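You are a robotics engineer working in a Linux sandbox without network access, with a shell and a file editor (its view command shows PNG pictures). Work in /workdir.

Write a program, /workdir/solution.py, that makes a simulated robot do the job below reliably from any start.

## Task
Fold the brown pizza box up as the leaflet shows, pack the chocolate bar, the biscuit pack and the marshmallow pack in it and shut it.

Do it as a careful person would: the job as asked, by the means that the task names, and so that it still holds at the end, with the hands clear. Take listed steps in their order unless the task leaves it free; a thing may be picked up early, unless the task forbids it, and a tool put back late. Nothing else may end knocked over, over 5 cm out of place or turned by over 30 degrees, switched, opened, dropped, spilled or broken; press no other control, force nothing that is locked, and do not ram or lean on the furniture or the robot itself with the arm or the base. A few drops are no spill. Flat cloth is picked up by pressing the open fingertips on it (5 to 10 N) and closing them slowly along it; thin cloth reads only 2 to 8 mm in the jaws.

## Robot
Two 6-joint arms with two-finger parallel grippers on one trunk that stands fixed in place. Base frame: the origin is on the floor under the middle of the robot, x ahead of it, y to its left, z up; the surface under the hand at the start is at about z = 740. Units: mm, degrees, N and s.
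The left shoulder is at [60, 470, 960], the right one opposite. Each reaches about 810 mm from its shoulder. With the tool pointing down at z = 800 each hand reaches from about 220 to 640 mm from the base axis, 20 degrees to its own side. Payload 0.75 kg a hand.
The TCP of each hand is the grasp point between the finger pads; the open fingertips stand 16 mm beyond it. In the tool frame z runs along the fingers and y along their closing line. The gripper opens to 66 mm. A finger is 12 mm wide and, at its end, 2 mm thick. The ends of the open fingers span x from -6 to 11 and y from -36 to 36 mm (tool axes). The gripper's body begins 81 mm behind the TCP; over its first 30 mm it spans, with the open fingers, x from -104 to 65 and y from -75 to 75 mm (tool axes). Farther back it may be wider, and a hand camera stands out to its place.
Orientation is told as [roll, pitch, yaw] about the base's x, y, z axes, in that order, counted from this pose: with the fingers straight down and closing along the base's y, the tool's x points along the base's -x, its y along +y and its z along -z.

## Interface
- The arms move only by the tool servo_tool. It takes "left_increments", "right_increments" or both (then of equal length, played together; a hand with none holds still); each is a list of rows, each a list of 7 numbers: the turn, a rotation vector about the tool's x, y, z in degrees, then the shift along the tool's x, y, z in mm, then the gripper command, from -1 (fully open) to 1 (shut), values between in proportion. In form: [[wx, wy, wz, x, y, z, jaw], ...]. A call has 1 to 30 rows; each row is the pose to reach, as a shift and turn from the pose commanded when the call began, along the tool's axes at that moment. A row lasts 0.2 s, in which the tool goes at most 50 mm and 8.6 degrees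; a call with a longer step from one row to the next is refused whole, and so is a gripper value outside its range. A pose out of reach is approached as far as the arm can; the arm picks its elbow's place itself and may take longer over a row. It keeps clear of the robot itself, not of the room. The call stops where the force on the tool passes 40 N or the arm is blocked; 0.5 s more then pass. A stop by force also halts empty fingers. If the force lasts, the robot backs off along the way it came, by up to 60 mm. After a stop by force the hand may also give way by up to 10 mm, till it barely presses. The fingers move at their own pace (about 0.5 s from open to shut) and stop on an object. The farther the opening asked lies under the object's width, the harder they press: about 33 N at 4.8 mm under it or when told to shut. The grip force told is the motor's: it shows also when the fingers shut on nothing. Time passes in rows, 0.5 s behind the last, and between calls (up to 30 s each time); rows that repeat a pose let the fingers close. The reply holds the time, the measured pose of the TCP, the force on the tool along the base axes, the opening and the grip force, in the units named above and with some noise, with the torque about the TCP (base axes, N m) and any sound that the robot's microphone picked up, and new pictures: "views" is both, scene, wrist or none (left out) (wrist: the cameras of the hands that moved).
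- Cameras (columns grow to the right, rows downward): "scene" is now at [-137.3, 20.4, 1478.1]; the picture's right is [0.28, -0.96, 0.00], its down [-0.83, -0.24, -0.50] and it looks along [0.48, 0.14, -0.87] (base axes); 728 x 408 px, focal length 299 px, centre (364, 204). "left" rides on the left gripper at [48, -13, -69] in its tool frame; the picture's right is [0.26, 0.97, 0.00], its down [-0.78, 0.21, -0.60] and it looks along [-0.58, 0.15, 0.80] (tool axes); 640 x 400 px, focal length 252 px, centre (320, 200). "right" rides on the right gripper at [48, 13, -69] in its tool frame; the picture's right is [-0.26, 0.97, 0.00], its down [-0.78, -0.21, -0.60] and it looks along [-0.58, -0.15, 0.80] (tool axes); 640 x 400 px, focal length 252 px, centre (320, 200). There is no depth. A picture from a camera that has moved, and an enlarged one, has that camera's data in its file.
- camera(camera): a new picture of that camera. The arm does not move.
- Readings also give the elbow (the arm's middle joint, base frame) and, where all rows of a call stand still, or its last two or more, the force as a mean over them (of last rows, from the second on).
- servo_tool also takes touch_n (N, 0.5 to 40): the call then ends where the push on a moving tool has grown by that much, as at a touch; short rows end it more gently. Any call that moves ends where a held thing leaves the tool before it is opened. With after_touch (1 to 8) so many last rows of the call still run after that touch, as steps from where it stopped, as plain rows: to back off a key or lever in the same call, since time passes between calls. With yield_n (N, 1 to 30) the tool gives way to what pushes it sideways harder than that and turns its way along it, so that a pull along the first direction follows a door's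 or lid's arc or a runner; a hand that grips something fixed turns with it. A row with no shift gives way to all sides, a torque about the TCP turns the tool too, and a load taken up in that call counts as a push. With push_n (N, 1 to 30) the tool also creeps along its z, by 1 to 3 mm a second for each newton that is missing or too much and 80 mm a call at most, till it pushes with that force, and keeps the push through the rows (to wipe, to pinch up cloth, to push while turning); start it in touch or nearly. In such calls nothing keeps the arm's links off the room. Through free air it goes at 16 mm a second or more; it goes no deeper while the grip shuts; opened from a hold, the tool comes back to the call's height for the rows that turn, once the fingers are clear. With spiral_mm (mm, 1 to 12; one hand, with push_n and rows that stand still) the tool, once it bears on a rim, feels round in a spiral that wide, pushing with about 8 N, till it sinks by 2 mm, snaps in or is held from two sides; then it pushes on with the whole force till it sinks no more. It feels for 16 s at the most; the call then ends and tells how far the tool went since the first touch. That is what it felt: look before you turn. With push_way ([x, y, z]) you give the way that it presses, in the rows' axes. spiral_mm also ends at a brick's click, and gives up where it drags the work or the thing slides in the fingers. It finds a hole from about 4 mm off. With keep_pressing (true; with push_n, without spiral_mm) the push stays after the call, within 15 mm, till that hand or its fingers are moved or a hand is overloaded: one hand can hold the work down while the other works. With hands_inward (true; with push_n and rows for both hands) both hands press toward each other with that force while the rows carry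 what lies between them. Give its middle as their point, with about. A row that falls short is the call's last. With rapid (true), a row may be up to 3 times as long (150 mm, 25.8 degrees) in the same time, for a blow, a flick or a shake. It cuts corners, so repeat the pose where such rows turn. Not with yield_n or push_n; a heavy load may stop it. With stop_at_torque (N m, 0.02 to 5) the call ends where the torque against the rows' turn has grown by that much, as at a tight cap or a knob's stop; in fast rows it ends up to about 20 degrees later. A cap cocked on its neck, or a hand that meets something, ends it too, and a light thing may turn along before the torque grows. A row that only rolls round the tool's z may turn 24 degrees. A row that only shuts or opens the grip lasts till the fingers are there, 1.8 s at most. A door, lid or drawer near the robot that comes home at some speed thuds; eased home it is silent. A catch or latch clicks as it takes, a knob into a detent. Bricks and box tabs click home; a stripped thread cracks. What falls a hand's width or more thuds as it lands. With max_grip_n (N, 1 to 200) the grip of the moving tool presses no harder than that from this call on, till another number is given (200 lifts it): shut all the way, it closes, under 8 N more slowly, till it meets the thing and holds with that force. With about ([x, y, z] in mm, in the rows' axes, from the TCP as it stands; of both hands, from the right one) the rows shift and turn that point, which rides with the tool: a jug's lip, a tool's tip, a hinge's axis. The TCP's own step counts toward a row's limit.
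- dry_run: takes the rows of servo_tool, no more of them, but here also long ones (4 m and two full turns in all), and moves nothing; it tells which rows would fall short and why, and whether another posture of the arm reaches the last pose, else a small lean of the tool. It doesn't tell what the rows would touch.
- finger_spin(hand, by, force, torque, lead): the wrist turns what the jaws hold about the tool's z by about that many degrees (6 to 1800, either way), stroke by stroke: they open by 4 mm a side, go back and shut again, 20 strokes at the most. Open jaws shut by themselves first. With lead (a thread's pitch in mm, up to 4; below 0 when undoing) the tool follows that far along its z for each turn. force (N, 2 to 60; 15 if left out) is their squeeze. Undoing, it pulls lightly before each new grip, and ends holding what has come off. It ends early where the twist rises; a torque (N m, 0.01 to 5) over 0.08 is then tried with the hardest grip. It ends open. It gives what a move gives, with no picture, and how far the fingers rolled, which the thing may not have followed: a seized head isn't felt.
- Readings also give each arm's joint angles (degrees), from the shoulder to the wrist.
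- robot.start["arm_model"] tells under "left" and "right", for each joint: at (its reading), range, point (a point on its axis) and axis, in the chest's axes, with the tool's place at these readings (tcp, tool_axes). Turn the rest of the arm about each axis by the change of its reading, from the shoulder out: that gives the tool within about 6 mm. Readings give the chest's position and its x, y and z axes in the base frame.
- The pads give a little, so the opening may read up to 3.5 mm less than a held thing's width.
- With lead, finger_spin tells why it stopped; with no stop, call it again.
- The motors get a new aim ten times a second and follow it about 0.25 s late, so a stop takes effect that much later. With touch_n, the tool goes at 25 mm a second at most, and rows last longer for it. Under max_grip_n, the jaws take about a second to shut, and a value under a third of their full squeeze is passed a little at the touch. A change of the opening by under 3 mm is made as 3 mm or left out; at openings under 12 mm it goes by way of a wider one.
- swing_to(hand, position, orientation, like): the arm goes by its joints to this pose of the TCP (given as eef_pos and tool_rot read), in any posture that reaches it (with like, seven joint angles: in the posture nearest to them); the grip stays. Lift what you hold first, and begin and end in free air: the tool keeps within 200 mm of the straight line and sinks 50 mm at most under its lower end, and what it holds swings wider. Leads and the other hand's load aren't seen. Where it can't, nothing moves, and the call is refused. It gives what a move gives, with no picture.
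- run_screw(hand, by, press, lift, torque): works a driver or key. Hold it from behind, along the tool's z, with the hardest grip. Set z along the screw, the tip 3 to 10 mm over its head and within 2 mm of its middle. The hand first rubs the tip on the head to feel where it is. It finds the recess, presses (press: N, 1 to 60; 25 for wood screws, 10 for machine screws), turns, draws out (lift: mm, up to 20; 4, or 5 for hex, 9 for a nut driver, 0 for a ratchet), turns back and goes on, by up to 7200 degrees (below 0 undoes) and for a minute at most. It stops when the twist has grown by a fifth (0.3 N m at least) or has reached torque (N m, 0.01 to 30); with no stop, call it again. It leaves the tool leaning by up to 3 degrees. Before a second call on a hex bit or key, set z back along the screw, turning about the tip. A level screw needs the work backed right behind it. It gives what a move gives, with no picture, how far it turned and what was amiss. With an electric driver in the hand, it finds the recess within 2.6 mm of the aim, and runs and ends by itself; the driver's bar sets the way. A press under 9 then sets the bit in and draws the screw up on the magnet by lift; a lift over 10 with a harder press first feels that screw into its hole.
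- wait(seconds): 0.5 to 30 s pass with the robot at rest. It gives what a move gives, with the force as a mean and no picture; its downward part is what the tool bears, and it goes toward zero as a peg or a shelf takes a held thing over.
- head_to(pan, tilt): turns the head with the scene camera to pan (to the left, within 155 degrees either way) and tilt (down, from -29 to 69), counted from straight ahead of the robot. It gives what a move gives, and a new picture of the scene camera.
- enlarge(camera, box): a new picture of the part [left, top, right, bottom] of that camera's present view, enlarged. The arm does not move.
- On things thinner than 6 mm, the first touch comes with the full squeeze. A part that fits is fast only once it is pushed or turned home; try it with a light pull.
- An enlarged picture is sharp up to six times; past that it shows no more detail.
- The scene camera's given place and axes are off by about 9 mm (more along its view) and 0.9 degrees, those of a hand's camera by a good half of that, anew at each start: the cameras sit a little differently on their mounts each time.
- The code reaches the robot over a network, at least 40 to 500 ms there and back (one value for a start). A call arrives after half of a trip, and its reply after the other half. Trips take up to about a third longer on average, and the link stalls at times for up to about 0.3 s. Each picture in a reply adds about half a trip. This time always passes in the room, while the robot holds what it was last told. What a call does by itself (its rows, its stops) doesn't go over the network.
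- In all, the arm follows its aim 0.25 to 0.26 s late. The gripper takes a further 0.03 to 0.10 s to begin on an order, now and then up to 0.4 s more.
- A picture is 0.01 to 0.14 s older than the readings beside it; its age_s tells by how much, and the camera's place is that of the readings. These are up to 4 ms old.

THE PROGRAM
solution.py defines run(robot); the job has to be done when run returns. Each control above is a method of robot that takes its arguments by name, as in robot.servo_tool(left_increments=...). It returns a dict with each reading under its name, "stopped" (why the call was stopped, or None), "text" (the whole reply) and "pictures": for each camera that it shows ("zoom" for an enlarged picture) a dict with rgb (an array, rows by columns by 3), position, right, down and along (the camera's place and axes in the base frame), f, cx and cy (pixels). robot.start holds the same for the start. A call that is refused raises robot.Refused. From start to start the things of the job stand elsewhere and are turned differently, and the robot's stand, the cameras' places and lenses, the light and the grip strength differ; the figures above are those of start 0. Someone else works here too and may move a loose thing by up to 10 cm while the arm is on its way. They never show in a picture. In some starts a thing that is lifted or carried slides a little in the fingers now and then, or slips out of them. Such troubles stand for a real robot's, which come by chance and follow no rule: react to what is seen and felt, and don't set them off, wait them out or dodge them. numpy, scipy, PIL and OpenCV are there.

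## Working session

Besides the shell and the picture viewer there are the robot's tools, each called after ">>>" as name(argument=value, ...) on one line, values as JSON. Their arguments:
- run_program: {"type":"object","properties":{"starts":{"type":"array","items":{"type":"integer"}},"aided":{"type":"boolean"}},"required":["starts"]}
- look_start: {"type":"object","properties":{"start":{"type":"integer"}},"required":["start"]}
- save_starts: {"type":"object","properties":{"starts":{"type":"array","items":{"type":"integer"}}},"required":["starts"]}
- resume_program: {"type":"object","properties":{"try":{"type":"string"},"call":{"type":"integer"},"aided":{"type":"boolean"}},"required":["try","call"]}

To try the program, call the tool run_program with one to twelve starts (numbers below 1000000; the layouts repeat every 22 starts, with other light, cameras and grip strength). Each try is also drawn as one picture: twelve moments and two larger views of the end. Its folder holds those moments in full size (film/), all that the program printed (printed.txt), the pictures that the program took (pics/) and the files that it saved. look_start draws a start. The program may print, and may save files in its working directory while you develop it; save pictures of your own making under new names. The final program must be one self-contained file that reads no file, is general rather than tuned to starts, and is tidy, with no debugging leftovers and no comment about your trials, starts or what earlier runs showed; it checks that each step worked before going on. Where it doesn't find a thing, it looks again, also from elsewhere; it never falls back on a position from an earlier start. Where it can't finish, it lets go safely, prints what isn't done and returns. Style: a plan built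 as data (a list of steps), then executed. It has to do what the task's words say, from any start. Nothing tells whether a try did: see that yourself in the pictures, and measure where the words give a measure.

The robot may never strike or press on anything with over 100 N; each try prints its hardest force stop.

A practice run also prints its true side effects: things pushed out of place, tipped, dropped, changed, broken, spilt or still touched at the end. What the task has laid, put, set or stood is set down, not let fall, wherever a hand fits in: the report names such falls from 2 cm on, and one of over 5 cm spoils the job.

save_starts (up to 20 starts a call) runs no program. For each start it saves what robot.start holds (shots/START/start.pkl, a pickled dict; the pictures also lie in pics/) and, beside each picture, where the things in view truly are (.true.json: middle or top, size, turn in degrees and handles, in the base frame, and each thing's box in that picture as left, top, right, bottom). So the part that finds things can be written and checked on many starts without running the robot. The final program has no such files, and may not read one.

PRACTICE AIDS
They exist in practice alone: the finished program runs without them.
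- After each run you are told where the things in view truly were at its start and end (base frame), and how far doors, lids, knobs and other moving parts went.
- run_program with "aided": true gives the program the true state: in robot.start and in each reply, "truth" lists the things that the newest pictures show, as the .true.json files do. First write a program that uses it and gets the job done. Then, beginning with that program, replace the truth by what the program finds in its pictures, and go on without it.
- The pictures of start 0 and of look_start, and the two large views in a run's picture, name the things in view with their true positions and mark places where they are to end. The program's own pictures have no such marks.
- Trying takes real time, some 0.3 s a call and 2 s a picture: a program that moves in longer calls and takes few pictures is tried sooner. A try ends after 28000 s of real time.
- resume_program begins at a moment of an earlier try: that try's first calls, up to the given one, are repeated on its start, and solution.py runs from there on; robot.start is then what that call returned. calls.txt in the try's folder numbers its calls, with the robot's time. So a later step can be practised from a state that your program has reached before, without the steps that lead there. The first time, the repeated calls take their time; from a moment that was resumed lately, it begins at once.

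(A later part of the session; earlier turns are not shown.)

```bash
cd /workdir; cat src/d_eye.py; cat build.py
```

```text
# --------------------------------------------------------------------------------------------- seeing

class View:
    """A picture with its camera's data (a hand camera's in the tool frame) and the readings of the arms."""

    def __init__(self, camera, picture, reply):
        self.camera, self.rgb = camera, np.asarray(picture['rgb'])
        self.size = np.array(self.rgb.shape[1::-1])
        self.f, self.centre = picture['f'], np.array([picture['cx'], picture['cy']]) - .5
        self.p = np.array(picture['position'], float)
        self.C = Rotation.from_matrix(np.c_[picture['right'], picture['down'], picture['along']]).as_matrix()
        self.q = {hand: joints_of(hand, *read_pose(reply, hand)) for hand in HANDS}
        self.widths = {hand: reply[hand + '_grip_width'] for hand in HANDS}
        self.open = camera in HANDS and self.widths[camera] > 65.3
        if camera in HANDS:
            p, R = read_pose(reply, camera)
            self.p, self.C = R.T @ (self.p - p), R.T @ self.C
        self.smooth = cv2.GaussianBlur(self.rgb.astype(np.float32), (0, 0), .8) + 6
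        red, self.green, blue = cv2.split(self.smooth)
        self.redness, self.blueness = np.log(red / self.green), np.log(blue / self.green)
        self.brown = 2 * red - self.green - blue
        self.tone = np.clip(np.minimum(self.redness, -.04 - self.blueness) / .08, -1, 1)    # 1 on card, -1 off it
        self.hidden = np.zeros(2 * self.size[::-1], np.uint8)

    def project(self, pose, points):
        d = (points - pose[0]) @ pose[1]
        return self.centre + self.f * d[..., :2] / np.maximum(d[..., 2:], 1)

    def normals(self, pose, points, ways):
        uv = self.project(pose, points)
        n = (self.project(pose, points + .2 * ways) - uv)[:, ::-1] * [1, -1]
        return uv, n / (np.linalg.norm(n, axis=1)[:, None] + 1e-9)

    @staticmethod
    def sample(image, uv):
        uv = np.float32(uv)
        return cv2.remap(image, uv[..., 0], uv[..., 1], cv2.INTER_LINEAR)

    def profiles(self, image, uv, n, steps):
        line = uv[:, None] + n[:, None] * steps[:, None]
        return np.mean([self.sample(image, line + o * n[:, None, ::-1] * [1, -1]) for o in (-1.5, 0, 1.5)], 0)

    def silhouette(self, pose, hulls):
        """Convex pieces as this camera should see them, drawn at twice the picture's size."""
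        mask = np.zeros(2 * self.size[::-1], np.uint8)
        for Q in hulls:
            depth = (Q - pose[0]) @ pose[1][:, 2] - 20
            a, b = np.nonzero((depth[:, None] > 0) & (depth <= 0))
            Q = np.vstack([Q[depth > 0], Q[a] + (Q[b] - Q[a]) * (depth[a] / (depth[a] - depth[b]))[:, None]])
            if len(Q) > 2:
                cv2.fillConvexPoly(mask, cv2.convexHull(np.int32(self.project(pose, Q) * 8 + 2)), 1, shift=2)
        return mask

    def card_edges(self, pose, frames, reach):
        """Matches the outline of the blank with steps from card to table: samples, normals, places found."""
        mask, points = self.silhouette(pose, card_hulls(frames)), place(frames, EDGE_PANEL, EDGE_POINT)
        uv, n = self.normals(pose, points, place(frames, EDGE_PANEL, EDGE_POINT + EDGE_WAY) - points)

        def covered(d, mask=mask):
            at = np.clip(np.round((uv + n * d) * 2 + .5), 0, 2 * self.size - 1).astype(int)
            return mask[at[:, 1], at[:, 0]] > 0
        n *= np.where(covered(3), -1, 1)[:, None]
        seen = np.nonzero(((points - pose[0]) @ pose[1][:, 2] > 30) & (uv > 6).all(1) & (uv < self.size - 7).all(1)
                          & covered(-2) & ~(covered(1) | covered(3) | covered(5) | covered(0, self.hidden)))[0]
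        uv, n, self.expected = uv[seen], n[seen], len(seen)
        if not len(seen):
            return seen, n, uv
        steps = np.arange(-reach - 4, reach + 4.1, .5)
        tone = self.profiles(self.tone, uv, n, steps)
        total, k, rows = np.cumsum(tone, 1), np.arange(8, len(steps) - 8), np.arange(len(seen))
        score = np.minimum(total[:, k - 1] - total[:, k - 8], total[:, k] - total[:, k + 7]) / 7
        score *= (tone[:, k] > 0) & (tone[:, k + 1] <= 0)
        best = np.argmax((score > .2) * (1.5 - abs(steps[k]) / reach + .3 * score), 1)
        uv = uv + n * steps[k[best], None]
        fall = -np.diff(self.profiles(self.brown, uv, n, np.arange(-4, 3.1, .5)))
        fall = np.maximum(fall - .4 * fall.max(1)[:, None], 0) + 1e-6
        uv += n * (fall @ np.arange(-3.75, 3, .5) / fall.sum(1))[:, None]
        found = (score[rows, best] > .2) & (self.sample(self.hidden, 2 * uv[None])[0] == 0)
        return seen[found], n[found], uv[found]

    def finger_normals(self, mount):
        uv, n = self.normals(mount, FINGER_POINT, FINGER_WAY)
        return uv, n * np.sign(((uv - self.project(mount, FINGER_INSIDE)) * n).sum(1))[:, None]

    def finger_edges(self, mount, reach=4):
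        uv, n = self.finger_normals(mount)
        steps = np.arange(-reach - 1, reach + 1.1, .25)
        light = self.profiles(self.green, uv, n, steps)
        rise = light[:, 8:] - light[:, :-8]
        weight = np.maximum(rise - .6 * rise.max(1)[:, None], 0)
        shift = (weight * steps[4:-4]).sum(1) / (weight.sum(1) + 1e-9)
        found = np.nonzero(rise.max(1) > 25)[0]
        return found, n[found], (uv + n * shift[:, None])[found]

    def find_fingers(self):
        """The shift of the camera on its mount at which the open fingertips are where the picture has them."""
        n = self.finger_normals((self.p, self.C))[1]
        grid = np.stack(np.meshgrid(*[np.arange(-r, r + .1) for r in (12, 11, 18)]), -1).reshape(-1, 1, 3)
        uv = self.project((self.p, self.C), FINGER_POINT - grid)
        light = np.log(self.green)
        contrast = np.clip(self.sample(light, uv + 2.5 * n) - self.sample(light, uv - 2.5 * n), -.6, .6)
        return grid[contrast.mean(1).argmax(), 0]


class Eye:
    """One running estimate, with its covariance, of all that the pictures tell.

    It holds the scene camera's error, each arm's joint offsets and camera mount, the pose of the box
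    and the angle of each crease.
    """
    ERROR = {'scene': np.arange(0, 6), 'left': np.arange(6, 18), 'right': np.arange(18, 30)}
    BOX, ANGLES = np.arange(30, 33), np.arange(33, 33 + len(NAMES))

    def __init__(self):
        arm = [1.2, .7, .7, 2, 2, 2, 4, 4, 7, .4, .4, .4]
        spread = np.array([6, 6, 12, .7, .7, .7] + 2 * arm + [.01] * (3 + len(NAMES)))
        self.x, self.P = np.zeros(len(spread)), np.diag(spread ** 2)
        self.mounted, self.limp, self.card = set(), set(), {}

    def state(self):
        return self.x.copy(), self.P.copy(), set(self.mounted)

    def restore(self, state):
        self.x, self.P, self.mounted = (part.copy() for part in state)

    def offsets(self, hand):
        return self.x[self.ERROR[hand][:6]]

    def box(self, x=None):
        cx, cy, yaw = (self.x if x is None else x)[self.BOX]
        return np.array([cx, cy, TABLE]), turn(Z * yaw)

    def box_hulls(self):
        origin, B = self.box()
        return [hull @ B.T + origin for hull in card_hulls(panel_frames(self.x[self.ANGLES]))]

    def index(self, name):
        return self.ANGLES[NAMES.index(name)]

    def angle(self, name):
        return self.x[self.index(name)]

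    def doubt(self, name):
        return self.P[self.index(name), self.index(name)] ** .5

    def expect(self, name, angle, spread):
        self.forget([self.index(name)], [angle], [spread])

    def forget(self, indices, values, spreads):
        self.x[indices], self.P[indices], self.P[:, indices] = values, 0, 0
        self.P[indices, indices] = np.square(spreads)

    def loosen(self, shift, yaw):
        """Allows for the box, and the panels that hang in the air, having moved."""
        self.P[self.BOX, self.BOX] += np.square([shift, shift, yaw])
        for name in self.limp:
            self.P[self.index(name), self.index(name)] += 25

    def mount(self, view, x):
        e = x[self.ERROR[view.camera]]
        return view.p + e[6:9], turn(e[9:]) @ view.C

    def camera(self, view, x=None):
        """Where the camera of a view truly is, in the base frame."""
        x = self.x if x is None else x
        e = x[self.ERROR[view.camera]]
        if view.camera == 'scene':
            return view.p + view.C @ e[:3], view.C @ turn(e[3:])
        (p, R), (pm, C) = chain(view.camera, view.q[view.camera] + e[:6])[:2], self.mount(view, x)
        return p + R @ pm, R @ C

    def scene(self, view, x):
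        """The camera in the box frame and the panels' frames; x ends with this picture's own small error."""
        (p, C), (origin, B) = self.camera(view, x), self.box(x)
        return (B.T @ (p + x[-6:-3] - origin), B.T @ turn(x[-3:]) @ C), panel_frames(x[self.ANGLES])

    def hide_arms(self, view):
        hulls = [hull for hand in HANDS for k, hull in enumerate(arm_hulls(hand, view.q[hand] + self.offsets(hand), view.widths[hand]))
                 if hand != view.camera or k < 2] + [block((0, -600, PLATE[1] - 10), (PLATE[0], 600, PLATE[1]))]
        view.hidden = cv2.dilate(view.silhouette(self.camera(view), hulls), np.ones((17, 17)))

    def update(self, view, reaches=(14, 8, 4, 3), slack=1.):
        """Fits the estimate to a picture; gives the share of the box's outline that matches."""
        if view.open and view.camera not in self.mounted:
            self.forget(self.ERROR[view.camera][6:9], view.find_fingers(), [2, 2, 3])
            self.mounted.add(view.camera)
        self.hide_arms(view)
        own = slack * np.array([.3] * 3 + [.1] * 3) * (1 if view.camera in HANDS else .1)
        prior = np.r_[self.x, np.zeros(6)]
        known = np.diag(np.r_[self.x * 0, own ** -2])
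        known[:-6, :-6] = np.linalg.inv(self.P)
        x, free = prior.copy(), np.r_[self.ERROR[view.camera], self.BOX, self.ANGLES, -6:0]
        for reach in reaches:
            seen, normal, goal = view.card_edges(*self.scene(view, x), reach)
            tips = view.finger_edges(self.mount(view, x)) if view.open else None

            def misses(x):
                pose, frames = self.scene(view, x)
                miss = ((view.project(pose, place(frames, EDGE_PANEL[seen], EDGE_POINT[seen])) - goal) * normal).sum(1)
                if tips:
                    uv = view.project(self.mount(view, x), FINGER_POINT[tips[0]])
                    miss = np.r_[miss, ((uv - tips[2]) * tips[1]).sum(1)]
                return miss
            start, first = x, misses(x)
            J = np.zeros((len(first), len(x)))
            for i in free:
                J[:, i] = (misses(x + .01 * np.eye(len(x))[i]) - first) / .01
            for scale in np.geomspace(reach / 2, max(reach / 6, .7), 5):
                miss = first + J @ (x - start)
                weight = (1 + (miss / scale) ** 2) ** -2 / (6.3 * scale)
                A = known + J.T @ (J * weight[:, None])
                x = x - np.linalg.solve(A, J.T @ (weight * miss) + known @ (x - prior))
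        self.x, self.P = x[:-6], np.linalg.inv(A)[:-6, :-6]
        share = (abs(miss[:len(seen)]) < 1.5).sum() / max(10, view.expected)
        self.share = share  # DEV
        card = (view.silhouette(self.camera(view), self.box_hulls()) > view.hidden)[::2, ::2] & (view.tone > .5)
        if share > .4 and card.sum() > 2000:
            self.card[view.camera] = np.median(view.redness[card]), np.median(view.blueness[card])
        self.last = view, x, goal, miss[:len(seen)]  # DEV
        return share

    def flutes(self, view, name, angles):
        """The angle, among these, at which the panel's cut edge shows its flutes best; None if it shows at none."""
        ends = np.c_[CUT_EDGES[name], [CARD / 2] * 2]
        points = np.linspace(*ends, int(np.linalg.norm(ends[1] - ends[0])))
        light, x, ripple = np.log(view.smooth.sum(2)), np.r_[self.x, np.zeros(6)], []
        for x[self.index(name)] in angles:
            pose, frames = self.scene(view, x)
            uv = view.project(pose, place(frames, [NAMES.index(name)] * len(points), points))[None]
            line, seen = view.sample(light, uv)[0], view.sample(view.hidden, 2 * uv)[0] == 0
            swing = np.minimum(abs(line - cv2.blur(line, (1, 9))[:, 0]), .2)
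            ripple.append((swing * seen).sum() / max(seen.sum(), 20))
        ripple = np.array(ripple)
        weight = np.maximum(ripple - .6 * ripple.max(), 0) * (abs(angles - angles[ripple.argmax()]) < 8)
        self.ripple = ripple  # DEV
        if ripple.max() > max(.055, 4 * np.median(ripple)):
            return weight @ angles / weight.sum()

    def overlap(self, view, x):
        """How much of the box's outline, as it should be seen, is filled with card."""
        pose, frames = self.scene(view, np.r_[x, np.zeros(6)])
        return (view.tone * (view.silhouette(pose, card_hulls(frames)) > view.hidden)[::2, ::2]).sum()

    def search(self, view, names, shift):
        """Tries the box in many places and these creases at many angles, for a start from which a fit succeeds."""
        self.hide_arms(view)
        steps = [([self.index(name)], np.arange(*SWING.get(name, (-5, 125)), 5.)[:, None], 0) for name in names]
        if {'back', 'lid'} <= set(names):
            steps.insert(0, ([self.index('back'), self.index('lid')], np.mgrid[0:91:10, -10:91:10].reshape(2, -1).T, 0))
        steps += [([i], np.linspace(-span, span, 13)[:, None], 1) for i, span in zip(self.BOX, (shift, shift, shift / 4))]
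        for _ in range(3):
            for i, values, relative in steps:
                tries = np.tile(self.x, (len(values) + 1, 1))
                tries[1:, i] = values + relative * self.x[i]
                self.x = max(tries, key=lambda x: self.overlap(view, x) - view.f / 2400 * abs(x[i] - self.x[i]).sum())
        for name in names:
            self.expect(name, self.angle(name), max(5, self.doubt(name)))

    def table_map(self, view, image, height=0., cell=4.):
        """A picture laid on the table: rows along the base's x from 100, columns along y from -600."""
        x, y = np.meshgrid(np.arange(100, 900, cell), np.arange(-600, 600, cell), indexing='ij')
        return view.sample(image, view.project(self.camera(view), np.dstack([x, y, x * 0 + TABLE + height])))

    def find_box(self, view, turns):
        """Seeks the box all over the table, folded as it is thought to be and turned by these angles; gives the fit, up to 1."""
        self.hide_arms(view)
        card = (view.redness > 0) & (view.redness < .33) & (view.blueness < -.1) & (view.blueness > -.55)
        seen = self.table_map(view, np.float32((card * 1. - (view.redness < -.1)) * (view.hidden[::2, ::2] == 0)), CARD)
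        lens, hulls = self.camera(view)[0] - self.box()[0] - CARD * Z, card_hulls(panel_frames(self.x[self.ANGLES]))
        best = (-np.inf,)
        for yaw in self.x[self.BOX[2]] + turns:
            shape = np.zeros((201, 201), np.uint8)
            for hull in hulls:
                rays = hull @ turn(Z * yaw).T - CARD * Z - lens
                shadow = lens[:2] - rays[:, :2] * lens[2] / rays[:, 2:]
                cv2.fillConvexPoly(shape, cv2.convexHull(np.int32(np.round(shadow[:, ::-1] / 4 + 100))), 1)
            kernel = np.float32(2. * shape - cv2.dilate(shape, np.ones((9, 9))))
            score = cv2.filter2D(seen, -1, kernel, borderType=cv2.BORDER_CONSTANT) / abs(kernel).sum()
            row, column = np.unravel_index(score.argmax(), score.shape)
            best = max(best, (score.max(), 100 + 4 * row, -600 + 4 * column, yaw))
        self.forget(self.BOX, best[1:], [20, 20, 4])
        return best[0]

    def pack_colour(self, view, name):
        """For each pixel: 1 if it has the colour of that pack, -1 if that of the table, else 0."""
        self.hide_arms(view)
        red, blue = view.redness - self.card[view.camera][0], view.blueness - self.card[view.camera][1]
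        low, high = PACKS[name][1]
        box = cv2.dilate(view.silhouette(self.camera(view), self.box_hulls()), np.ones((7, 7)))
        colour = np.where((red < -.14) & (red + blue < 0), -1, (low < blue - red) & (blue - red < high) & (red > -.12))
        return np.float32(colour * (view.hidden + box == 0)[::2, ::2])

    def seek_pack(self, view, name):
        """The place on the table that is most like that pack: x, y, yaw."""
        seen, best = self.table_map(view, self.pack_colour(view, name), 12), (-np.inf,)
        grid = np.dstack(np.mgrid[-24:25, -24:25]) * 4.
        for yaw in range(0, 180, 6):
            beyond = (abs(grid @ turn(Z * yaw)[:2, :2]) - np.array(PACKS[name][0][:2]) / 2).max(2)
            inside, around = beyond < 0, (beyond > 10) & (beyond < 26)
            score = cv2.filter2D(seen, -1, np.float32(2 * inside / inside.sum() - around / around.sum()), borderType=cv2.BORDER_CONSTANT)
            row, column = np.unravel_index(score.argmax(), score.shape)
            best = max(best, (score.max(), 100 + 4 * row, -600 + 4 * column, yaw))
        return np.array(best[1:], float)

    def fit_pack(self, view, name, pose):
        """Shifts a pack's outline till it covers most of its colour; gives the pose and how well it fits, up to 1."""
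        colour, camera = self.pack_colour(view, name), self.camera(view)

        def cover(pose):
            mask = view.silhouette(camera, [pack_hull(name, pose)])[::2, ::2] > 0
            return colour[mask].sum(), mask.sum()
        for step in (12, 8, 5, 3, 3, 2, 1, 1, .5):
            for way in (turn(Z * pose[2]) * [1, 1, .7]).T:
                pose = max((pose + k * step * way for k in (0, -1, 1)), key=lambda pose: cover(pose)[0])
        return pose, cover(pose)[0] / max(cover(pose)[1], 300)

"""python3 build.py EXPERIMENT.py [RUNDIR K]   |   python3 build.py final"""
import sys,glob,base64,pickle,re,py_compile
parts=[open(f).read() for f in sorted(glob.glob('/workdir/src/[a-f]_*.py'))]
if sys.argv[1]=='final':
    t=''.join(parts)+open('/workdir/src/g_plan.py').read()
    t=''.join(l for l in t.splitlines(True) if not l.rstrip().endswith('# DEV'))
else:
    res=None
    if len(sys.argv)>2:
        d=glob.glob(f'/workdir/runs/{sys.argv[2]}*')[0]; k=-1 if sys.argv[3][0]=='s' else int(sys.argv[3]); raw=open(f'{d}/ck{k:02d}.pkl' if k>=0 else f'{d}/{sys.argv[3]}.pkl','rb').read()
        D=pickle.loads(raw); D['n']=int(sys.argv[4]) if len(sys.argv)>4 else D['n']; res=(k,base64.b64encode(pickle.dumps(D)).decode()); print('resume',d.split('/')[-1],'call',D['n'])
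    t=''.join(parts)+open('/workdir/src/g_plan.py').read()+'\n'+open('/workdir/dev/hooks.py').read()+f'RESUME = {res!r}\n'+open(sys.argv[1]).read()+'\n'+open('/workdir/dev/run.py').read()
open('/workdir/solution.py','w').write(t); py_compile.compile('/workdir/solution.py',doraise=True)
```

```bash
cd /workdir; cat dev/hooks.py dev/run.py dev/x1.py dev/x2.py dev/all.py; cat S; cat dev/fake2.py; cat dev/off.py; cat dev/sub.py; ls runs | tail -30
```

```text
import pickle, traceback, base64
np.set_printoptions(precision=1, suppress=True, linewidth=220)
SHORT = {'front wall': 'front', 'wall top': 'rim', 'inner wall': 'inner', 'back wall': 'back', 'right lid wing': 'right wing', 'left lid wing': 'left wing', 'lid flap': 'flap', 'front flap': 'flap', 'tuck flap': 'flap'}
def abbr(k): return ''.join(w[0] for w in k.split()) if ' ' in k else k
class Dev:
    def __init__(s): s.n = 0; s.things = {}; s.f = open('log.txt', 'w'); s.fake = s.torque = False; s.reply = None
    def called(s, r):
        s.n += 1; t = r.get('truth')
        for x in (t['things'] if isinstance(t, dict) else t) if t else []:
            k = x['name'].replace('brown pizza box ', ''); s.things[SHORT.get(k, k)] = x
        heard = [l[:200] for l in r.get('text', '').split('\n') if l.strip() and not re.match(r'(time_s|left_|right_|chest|head pan|(left|right) joints allow|stopped)', l)] if 'left_eef_pos' in r else []
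        if heard: s.log('   TEXT', heard)
        if r.get('stopped'): s.log('   STOP', r['stopped'][:120])
    def log(s, *a): print(s.n, *a, file=s.f); s.f.flush()
    def true(s, k): return s.things['brown pizza box']['tilt'] if k == 'floor' and s.things else s.things[k]['now'] if k in s.things else np.nan
    def state(s, job, tag=''):
        e = job.eye; b = s.things.get('brown pizza box')
        s.log(tag, 'box', e.x[e.BOX], round(getattr(e, 'share', 0), 2), *([b['centre'], b['yaw'] % 360, b['tilt']] if b else []), ' '.join(f'{abbr(k)} {e.angle(k):.0f}~{e.doubt(k):.0f}/{s.true(k):.0f}' for k in NAMES if (abs(e.angle(k)) > 1 or abs(s.true(k)) > 1) and not abs(e.angle(k) - 90) + abs(s.true(k) - 90) < 3))
    def hand(s, job, h, tag='', *panels):
        o, B = job.eye.box(); p, R = job.arms.pose(h); w = job.arms.width(h); g = job.arms.goal[h]
        s.log(tag, h[0], *[np.int32(np.round(B.T @ (p + R @ [low_corner(B.T @ R), k * w / 2, TIP_Z] - o))) for k in (-1, 1)], 'F', np.int32(B.T @ job.arms.force(h)), *(['T', np.int32(100 * B.T @ job.arms.torque(h))] if s.torque else []), 'w', w, 'g', job.arms.reply[h + '_grasp_force'], *[f'{abbr(k)} {s.true(k):.1f}' for k in panels]); s.save(job, f's{s.n:03d}')
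    def trouble(s, job):
        e = traceback.format_exc(); s.log('TROUBLE', ' '.join(re.findall(r'line \d+, in (\w+)', e)), e.strip().split('\n')[-1][:200]); [s.hand(job, h, 'exc') for h in HANDS]; s.state(job)
    def keep(s, job, camera, picture, options):
        pic = dict(picture, rgb=cv2.imencode('.png', np.asarray(picture['rgb']))[1])
        pickle.dump(dict(camera=camera, picture=pic, reply={k: v for k, v in job.arms.reply.items() if k not in ('pictures', 'truth')}, options=options, things=s.things,
                         eye={a: b for a, b in vars(job.eye).items() if a != 'last'}), open(f'v{s.n:03d}_{camera}.pkl', 'wb'))
    def pack(s, k): t = s.things.get(k); return np.array([*t['centre'][:2], t['yaw']]) if t else None
    def look(s, job, h): job.arms.call('camera', camera=h)
    def draw(s, job):
        if s.fake: return
        view, x, goal, miss = job.eye.last; im = np.uint8(255 * (view.rgb / 255.) ** .7).copy(); pose, fr = job.eye.scene(view, x); im[view.hidden[::2, ::2] > 0, 2] |= 64
        for i, P in OUTLINES:
            Q = np.c_[P, np.full(len(P), 1.5)] @ fr[0][i].T + fr[1][i]
            if ((Q - pose[0]) @ pose[1][:, 2] > 10).all(): cv2.polylines(im, [np.int32(view.project(pose, Q) * 4)], True, (255, 0, 255), 1, cv2.LINE_AA, 2)
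        for u, m in zip(goal, miss): cv2.circle(im, tuple(np.int32(u + .5).tolist()), 1, (255, 255, 0) if abs(m) < 1.5 else (255, 0, 0), -1)
        cv2.imwrite(f'fit{s.n:03d}_{view.camera}.jpg', im[:, :, ::-1])
    def save(s, job, k):
        if s.fake: return
        d = dict(n=s.n, things=s.things, eye={a: b for a, b in vars(job.eye).items() if a != 'last'}, goal={h: vars(g) for h, g in job.arms.goal.items()}, arms={a: getattr(job.arms, a) for a in ('sent', 'q', 'way')},
                 job={a: b for a, b in vars(job).items() if a not in ('eye', 'arms') and not isinstance(b, View)})
        pickle.dump(d, open(f'ck{k:02d}.pkl' if isinstance(k, int) else k + '.pkl', 'wb'))
    def load(s, job, blob):
        d = pickle.loads(base64.b64decode(blob)); s.n = d['n']; s.things = d['things']; vars(job.eye).update(d['eye']); vars(job.arms).update(d['arms']); vars(job).update(d['job'])
        job.arms.goal = {h: Goal(**g) for h, g in d['goal'].items()}
DEV = Dev()
AID = False
def run(robot):
    DEV.fake = robot.fake_box if type(robot).__name__ == 'Fake' else False; DEV.n = -1; DEV.called(robot.start)
    job = Job(robot); first = 0
    if DEV.fake: DEV.things = robot.things
    if RESUME:
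        first = RESUME[0] + 1; DEV.load(job, RESUME[1]); DEV.fake and type(robot).resume(robot, job); job.overview = View('scene', job.arms.call('camera', camera='scene')['pictures']['scene'], job.arms.reply)
    try:
        for k, step in list(enumerate(PLAN))[first:]:
            DEV.log('==', k, step[0], 't', job.arms.reply['time_s'])
            if not perform(robot, job, *step): DEV.log('GAVE UP'); break
            DEV.state(job, f'ck{k}'); DEV.save(job, k)
    except Exception:
        DEV.trouble(job); print('EXC', traceback.format_exc().strip().split('\n')[-1][:80])
    DEV.log('END t', job.arms.reply['time_s'])
PLAN = PLAN[:14]
VAR = [(11, 0, 1.1, 0), (11, 2, 1.1, 0), (11, 2, .5, 0), (13, 2, 1.1, 8), (13, 0, 1.1, 8), (8, 3.5, 1.1, 0)]
def trial(job):
    arms, hand = job.arms, 'right'
    job.hold('left', np.array([0, -125, CARD]), Y, 20)
    cs = [Crease('left side', (-91.5, 57), -X, 51.5), Crease('right side', (91.5, 35), X, 51.5), Crease('left wing', (-87.3, 272), -X, 43.2), Crease('right wing', (87.3, 272), X, 43.2), Crease('flap', (0, 331), Y, 41.7)]
    for c, crease in enumerate(cs):
        base = job.choose_base(hand, crease, [(crease.spot(roll, 25), roll) for roll in (0, 20, 29, 38)] + [(crease.spot(162, 35), MOST_ROLL), (crease.spot(0, 25) + 130 * Z, 0)])
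        inset = 9.5; pin = crease.point - inset * crease.out + CARD / 2 * Z
        def goal(roll, width, command=None, push=None): return job.inner(crease, base, pin, roll, width, command, push)
        job.go_over(hand, job.inner(crease, base, pin + 25 * Z, 0, OPEN, OPEN), views='wrist')
        for k in range(6):
            v = (k + c + int(job.robot_seed)) % 6; grip, dip, rate, inward = VAR[v]
            if k % 3 == 0: job.glance(hand)
            roll = job.seat(hand, crease, base, pin); r0 = roll; before = DEV.true(crease.name)
            width = crease.length + inset; push = arms.goal[hand].push[2] * Z
            arms.move({hand: [goal(roll, width - 2, width - 14), Goal(), Goal(), Goal()]}, max_grip_n=grip)
            w0 = arms.width(hand); push = push - inward * crease.out
            rolls = ([roll, roll] if inward else []) + ([roll - dip / 2, roll - dip, roll - dip] + list(np.arange(roll - dip, roll, .8)) if dip else []) + list(np.arange(roll + rate, roll + 6.01, rate))
            arms.attempt({hand: [goal(r, width - 2, None, push) for r in rolls]}); a1 = DEV.true(crease.name); w1 = arms.width(hand); g1 = arms.grip(hand)
            arms.attempt({hand: [goal(r, width - 2, None, push) for r in np.arange(roll + 6 + rate, roll + 13.3, rate)] + [Goal()] * 4}); a2 = DEV.true(crease.name)
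            DEV.log('TRY', v, abbr(crease.name), f'lean {np.degrees(np.arccos(-base[2, 2])):.0f} r0 {r0:.1f} pre {before:.1f} a {a1:.1f} {a2:.1f} w {w0 - width:.1f} {w1 - width:.1f} {arms.width(hand) - width:.1f} g {g1:.0f} {arms.grip(hand):.0f} F', np.int32(job.eye.box()[1].T @ arms.force(hand)))
            arms.move({hand: [job.relaxed(hand, 0), Goal(width=OPEN), Goal(), job.inner(crease, base, pin + 25 * Z, roll + 10, OPEN), job.inner(crease, base, pin + 25 * Z, 0, OPEN), Goal()]}, spin=5, views='wrist' if k == 2 else None)
            arms.trim(hand)
def seed(job): job.robot_seed = job.eye.x[30]
PLAN = PLAN[:2] + [('seed', None, seed, ()), ('trial', CLOSE, trial, ())]

#!/bin/bash
# short log: S RUNDIRPREFIX [regex] [cols]
for d in /workdir/runs/$1*; do echo "# ${d##*/}"; cat $d/log.txt | grep -E "${2:-TROUBLE|STOP|GAVE|END|gauge|sought|poor|heard}" | sed 's/  */ /g; s/\[ /[/g' | cut -c1-${3:-170}; done
"""kinematics-only stand-in: python3 dev/fake2.py START..  (reach, step size, clearance, python errors of solution.py)"""
import sys,os,pickle,json,numpy as np
os.chdir('/workdir/tmp'); sys.path.insert(0,'/workdir/dev'); import body
from scipy.spatial.transform import Rotation as Rot
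from scipy.spatial import cKDTree
class Fake:
    class Refused(Exception): pass
    def __init__(s,n,G):
        s.G=G; s.start=pickle.load(open(f'/workdir/shots/{n}/start.pkl','rb')); d={}
        for c in ['scene','left','right']:
            for x in json.load(open(f'/workdir/shots/{n}/pics/000_{c}.true.json'))['things']: d[x['name']]=x
        s.things=d; b=d['brown pizza box']; s.fake_box=[*b['centre'][:2],b['yaw']%360]
        s.st=dict(s.start,left_grasp_force=10,right_grasp_force=10); s.n=0; s.w={'left':66,'right':66}; s.P={h:G['read_pose'](s.st,h) for h in s.w}; s.rows=0; s.pics=0; s.msgs=[]
    def resume(s,job):
        for h in s.w: s.P[h]=job.arms.sent[h]=(job.arms.goal[h].p,job.arms.goal[h].R); s.w[h]=job.arms.goal[h].width
        job.eye.x[:30]=0
    def chk(s,h,p,R):
        G=s.G; q=G['joints_of'](h,p,R); D=np.linalg.norm(p-199.8*R[:,2]-G['SHOULDER'][h]); bad=[]
        if D>600: bad.append(f'far{D:.0f}')
        if q[4]<8 or q[4]>125: bad.append('pitch')
        if q[1]+78.8>69.5: bad.append('sh')
        if abs(q[3])>170 or abs(q[5])>172: bad.append(f'roll{q[3]:.0f},{q[4]:.0f},{q[5]:.0f}')
        p0,R0=s.P[h]
        if np.linalg.norm(p-p0)>49.5 or np.linalg.norm(G['turn_of'](R@R0.T))>8.55: bad.append('STEP')
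        o=G['OTHER'][h]; A=body.cloud(h,p,R,s.w[h])
        if np.linalg.norm(p-s.P[o][0])<400:
            d=body.clearance(A,body.cloud(o,*s.P[o],s.w[o]))
            if d<15: bad.append(f'hands{d:.0f}'); os.environ.get('V') and print(s.n,h,round(d),p.round(),R[:,0].round(1),s.P[o][0].round(),s.P[o][1][:,0].round(1))
        if A[0][:,2].min()<745: bad.append(f'table{A[0][:,2].min():.0f}')
        Q=np.vstack(A)
        if ((Q[:,0]<178)&(Q[:,2]<895)).any(): bad.append('plate')
        s.P[h]=(p,R); s.st[h+'_eef_pos']=list(p); s.st[h+'_tool_rot']=list(Rot.from_matrix(R@G['DOWN']).as_euler('xyz',degrees=True)); s.st[h+'_grip_width']=s.w[h]
        return f'{s.n}{h[0]}:{",".join(bad)}' if bad else None
    def out(s):
        r=dict(s.st); r['pictures']=dict(s.start['pictures']); r['pictures']['zoom']=r['pictures']['scene']; return r
    def servo_tool(s,**k):
        s.n+=1; P=dict(s.P); ms={}; s.pics+=bool(k.get('views'))
        n=len(k.get('left_increments') or k['right_increments']); s.rows+=n
        for i in range(n):
            for h in ('left','right'):
                if h+'_increments' in k:
                    r=k[h+'_increments'][i]; p,R=P[h]; s.w[h]=max(2,33*(1-r[6])); m=s.chk(h,p+R@r[3:6],R@Rot.from_rotvec(np.radians(r[:3])).as_matrix())
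                    if m: ms.setdefault(h,[]).append(m)
        for m in ms.values(): s.msgs.append(m[len(m)//2])
        return s.out()
    def __getattr__(s,name):
        def f(**k): s.n+=1; s.pics+=1; return s.out()
        return f
for n in (sys.argv[1:] if sys.argv[1]!='all' else range(22)):
    G={'__name__':'x'}; exec(compile(open('/workdir/solution.py').read(),'solution.py','exec'),G)
    f=Fake(int(n),G); G['run'](f); print('start',n,'calls',f.n,'pics',f.pics,'s',f.rows//5,' '.join(f.msgs[:14]),len(f.msgs) or '')
"""offline vision: from off import *"""
import glob,pickle,json,sys,os,numpy as np,cv2
G={}
def reload():
    t=''.join(open(f).read() for f in sorted(glob.glob('/workdir/src/[a-f]_*.py')))+open('/workdir/dev/hooks.py').read().replace("open('log.txt', 'w')","open('/dev/null', 'w')")
    exec(compile(t,'src','exec'),G); globals().update({k:v for k,v in G.items() if not k.startswith('__')})
reload()
def load(path):
    d=pickle.load(open(path,'rb')); d['picture']['rgb']=cv2.imdecode(d['picture']['rgb'],-1)
    e=Eye(); vars(e).update(d['eye']); return d,e,View(d['camera'],d['picture'],d['reply'])
def views(run): return sorted(glob.glob(f'/workdir/runs/{run}*/v[0-9]*.pkl'))
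def overlay(e):
    view,x,goal,miss=e.last; im=np.uint8(255*(view.rgb/255.)**.7).copy(); pose,fr=e.scene(view,x); im[view.hidden[::2,::2]>0,2]|=64
    for i,P in OUTLINES:
        Q=np.c_[P,np.full(len(P),1.5)]@fr[0][i].T+fr[1][i]
        if ((Q-pose[0])@pose[1][:,2]>10).all(): cv2.polylines(im,[np.int32(view.project(pose,Q)*4)],True,(255,0,255),1,cv2.LINE_AA,2)
    for u,m in zip(goal,miss): cv2.circle(im,tuple(np.int32(u+.5).tolist()),1,(255,255,0) if abs(m)<1.5 else (255,0,0),-1)
    return im
def sheet(ims,cols,scale=1,path='/workdir/tmp/a.png'):
    h,w=max(i.shape[0] for i in ims),max(i.shape[1] for i in ims); S=np.zeros((h*-(-len(ims)//cols),w*cols,3),np.uint8)
    for k,i in enumerate(ims): S[k//cols*h:k//cols*h+i.shape[0],k%cols*w:k%cols*w+i.shape[1]]=i
    cv2.imwrite(path,cv2.resize(S,None,fx=scale,fy=scale,interpolation=cv2.INTER_AREA)[:,:,::-1])
def sub(f,a,b,n=1):
    f=f if '/' in f else __import__('glob').glob(f'/workdir/src/{f}_*.py')[0]
    t=open(f).read(); assert t.count(a)>=1,(f,a); open(f,'w').write(t.replace(a,b) if n==0 else t.replace(a,b,n))
def cut(f,a,b,new):
    """replace from the start of a up to (not including) b"""
    f=f if '/' in f else __import__('glob').glob(f'/workdir/src/{f}_*.py')[0]
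    t=open(f).read(); i=t.index(a); j=t.index(b,i+1) if b else len(t); open(f,'w').write(t[:i]+new+t[j:])
051_start14
052_start14
053_start14
054_start14
055_start14
056_start14
057_start14
058_start14
059_start14
060_start14
061_start14
062_start14
063_start14
064_start14
065_start14
066_start14
067_start14
068_start0
068_start10
068_start19
068_start3
069_start0
069_start10
069_start15
069_start19
069_start4
069_start7
070_start15
070_start4
070_start7
```

```bash
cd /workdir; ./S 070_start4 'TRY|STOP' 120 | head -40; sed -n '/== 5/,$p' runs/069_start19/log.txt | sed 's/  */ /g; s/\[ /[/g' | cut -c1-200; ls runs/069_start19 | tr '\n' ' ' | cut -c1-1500
```

```text
# 070_start4
41 TRY 1 ls lean 15 r0 -1.8 pre 0.0 a 6.8 14.3 w -0.9 -7.0 -7.2 g 9 9 F [-9 -6 20]
51 TRY 2 ls lean 15 r0 -1.8 pre 0.0 a 7.2 13.8 w -2.6 -10.2 -10.4 g 12 11 F [-2 -2 17]
60 TRY 3 ls lean 15 r0 -2.0 pre 0.1 a 5.2 11.7 w -6.6 -12.9 -12.9 g 8 7 F [-10 -3 22]
70 TRY 4 ls lean 15 r0 -2.3 pre 0.0 a 5.1 13.3 w -0.9 -2.4 -2.8 g 12 11 F [-8 -3 21]
78 TRY 5 ls lean 15 r0 -2.1 pre 0.0 a -0.0 0.0 w -3.0 -14.2 -14.6 g 0 0 F [-8 -5 15]
88 TRY 0 ls lean 15 r0 -1.6 pre 0.0 a 6.4 14.1 w -4.3 -4.5 -4.9 g 9 9 F [-6 -4 18]
102 TRY 2 rs lean 20 r0 -1.3 pre 0.0 a 8.3 14.7 w -0.1 -3.9 -4.3 g 9 9 F [3 4 25]
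115 TRY 3 rs lean 20 r0 -0.8 pre 0.1 a 7.6 15.1 w -3.0 -5.4 -5.8 g 12 12 F [6 5 25]
116 STOP stopped in row 2 (right hand): the force on the tool passed its limit at 52 N (the readings are from after the 
147 TRY 1 ls lean 15 r0 -2.2 pre 0.0 a 6.3 12.6 w -1.2 -11.0 -11.4 g 9 8 F [-8 -6 16]
158 TRY 2 ls lean 15 r0 -1.8 pre 0.0 a 7.0 12.9 w -5.1 -12.1 -12.3 g 7 7 F [-9 -7 21]
168 TRY 3 ls lean 15 r0 -1.7 pre 0.0 a 5.2 11.3 w -8.1 -13.5 -13.5 g 2 2 F [-6 -2 19]
178 TRY 4 ls lean 15 r0 -2.3 pre 0.0 a 5.3 12.9 w -1.6 -3.7 -4.3 g 10 12 F [-9 -2 22]
189 TRY 5 ls lean 15 r0 -1.3 pre 0.0 a 6.9 12.9 w -4.3 -12.9 -13.1 g 7 6 F [-10 -6 20]
198 TRY 0 ls lean 15 r0 -2.2 pre 0.0 a 4.6 11.8 w -2.0 -8.7 -8.9 g 10 9 F [-7 -6 22]
212 TRY 2 rs lean 15 r0 -1.3 pre 0.1 a 8.6 16.2 w -0.9 -4.3 -4.9 g 9 9 F [1 2 28]
224 TRY 3 rs lean 15 r0 -1.3 pre 2.7 a 9.3 17.0 w -0.5 -4.9 -5.4 g 10 11 F [7 6 25]
225 STOP stopped in row 2 (right hand): the force on the tool passed its limit at 50 N (the readings are from after the 
250 == 5 fold the left front ear in t 606.7
250 gauge left front ear -43.8 0.13 -43.9 -43.4
253 steady r [-92 29 28] [-94 29 28] F [1 0 6] w 1.9 g 32.7 ls 86.3
256 TEXT ['left hand out of reach, approached as far as the arm can: row 2 (row 2: joint 2 at its end (1 is at the shoulder); short by 5.0 mm and 0.0 degrees)']
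258 half l [-103 -85 73] [-48 -86 72] F [6 -4 0] w 55.4 g 0.0 lfe -43.4 ls 85.9
260 full l [-92 -65 74] [-65 -65 74] F [7 -4 0] w 26.5 g 0.0 lfe -43.4 ls 85.9
264 left l [-104 -127 140] [-60 -127 140] F [-1 1 -3] w 44.5 g 0.0 lfe -43.4 ls 91.3
266 gauge left side 92.1 0.11 92.8 91.3
266 gauge left front ear -42.6 0.13 87.0 -43.4
266 TROUBLE perform fold_ear <run_path>.Failed: the left front ear does not stay folded
266 exc l [153 -413 283] [140 -456 283] F [-3 1 0] w 44.5 g 0.0
266 exc r [100 360 292] [108 336 292] F [-4 -1 1] w 25.6 g 0.1
266 box [419. -56.9 177.2] 0.93 [420.0, -59.0, 742.0] 177.0 0 rfe 85~2/84 rbe -42~0/-41 ls 92~3/91 lfe -43~3/-43 lbe -44~0/-44
268 gauge left front ear -43.6 0.13 -43.4 -43.4
271 steady r [-93 28 28] [-94 28 28] F [-1 -2 4] w 1.9 g 32.8 ls 86.3
274 TEXT ['left hand out of reach, approached as far as the arm can: row 3 (row 3: joint 2 at its end (1 is at the shoulder); short by 10.0 mm and 0.0 degrees)']
276 half l [-105 -84 65] [-50 -84 64] F [7 -4 1] w 55.4 g 0.0 lfe -43.4 ls 86.1
278 full l [-95 -63 65] [-68 -63 65] F [6 -5 0] w 26.5 g 0.0 lfe -43.4 ls 86.1
282 left l [-105 -126 130] [-61 -126 130] F [-2 1 -2] w 44.3 g 0.2 lfe -43.4 ls 91.3
284 gauge left side 92.1 0.11 92.8 91.3
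284 gauge left front ear -42.5 0.13 87.0 -43.4
284 TROUBLE perform fold_ear <run_path>.Failed: the left front ear does not stay folded
284 exc l [154 -412 271] [141 -455 270] F [-3 0 0] w 44.3 g 0.0
284 exc r [98 363 292] [106 339 292] F [-3 0 1] w 25.6 g 0.0
284 box [417.6 -57.1 177.2] 0.95 [419.0, -59.0, 742.0] 177.0 0 rfe 85~1/84 rbe -42~0/-41 ls 92~3/91 lfe -43~3/-43 lbe -44~0/-44
285 GAVE UP
285 END t 702.7
calls.txt ck00.pkl ck01.pkl ck02.pkl ck03.pkl ck04.pkl film film.png fit003_scene.jpg fit004_left.jpg fit004_right.jpg fit005_left.jpg fit005_right.jpg fit006_left.jpg fit006_right.jpg fit007_left.jpg fit007_right.jpg fit008_left.jpg fit008_right.jpg fit010_scene.jpg fit012_scene.jpg fit017_scene.jpg fit026_scene.jpg fit028_scene.jpg fit032_scene.jpg fit041_scene.jpg fit043_scene.jpg fit048_scene.jpg fit057_scene.jpg fit059_right.jpg fit059_scene.jpg fit071_right.jpg fit071_scene.jpg fit081_right.jpg fit081_scene.jpg fit104_scene.jpg fit106_right.jpg fit106_scene.jpg fit116_right.jpg fit116_scene.jpg fit125_right.jpg fit125_scene.jpg fit134_right.jpg fit134_scene.jpg fit143_right.jpg fit143_scene.jpg fit154_right.jpg fit154_scene.jpg fit164_right.jpg fit164_scene.jpg fit175_right.jpg fit175_scene.jpg fit185_right.jpg fit185_scene.jpg fit195_right.jpg fit195_scene.jpg fit218_scene.jpg fit220_scene.jpg fit224_scene.jpg fit234_scene.jpg fit236_right.jpg fit236_scene.jpg fit239_left.jpg fit239_scene.jpg fit250_scene.jpg fit252_right.jpg fit252_scene.jpg fit255_left.jpg fit255_scene.jpg fit266_scene.jpg fit268_scene.jpg fit270_right.jpg fit270_scene.jpg fit273_left.jpg fit273_scene.jpg fit284_scene.jpg log.txt pics printed.txt s014.pkl s020.pkl s030.pkl s035.pkl s046.pkl s051.pkl s067.pkl s068.pkl s069.pkl s077.pkl s078.pkl s079.pkl s082.pkl s084.pkl s086.pkl s087.pkl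 s089.pkl s091.pkl s093.pkl s095.pkl s097.pkl s099.pkl s101.pkl s112.pkl s113.pkl s114.pkl s121.pkl s122.pkl s123.p
```

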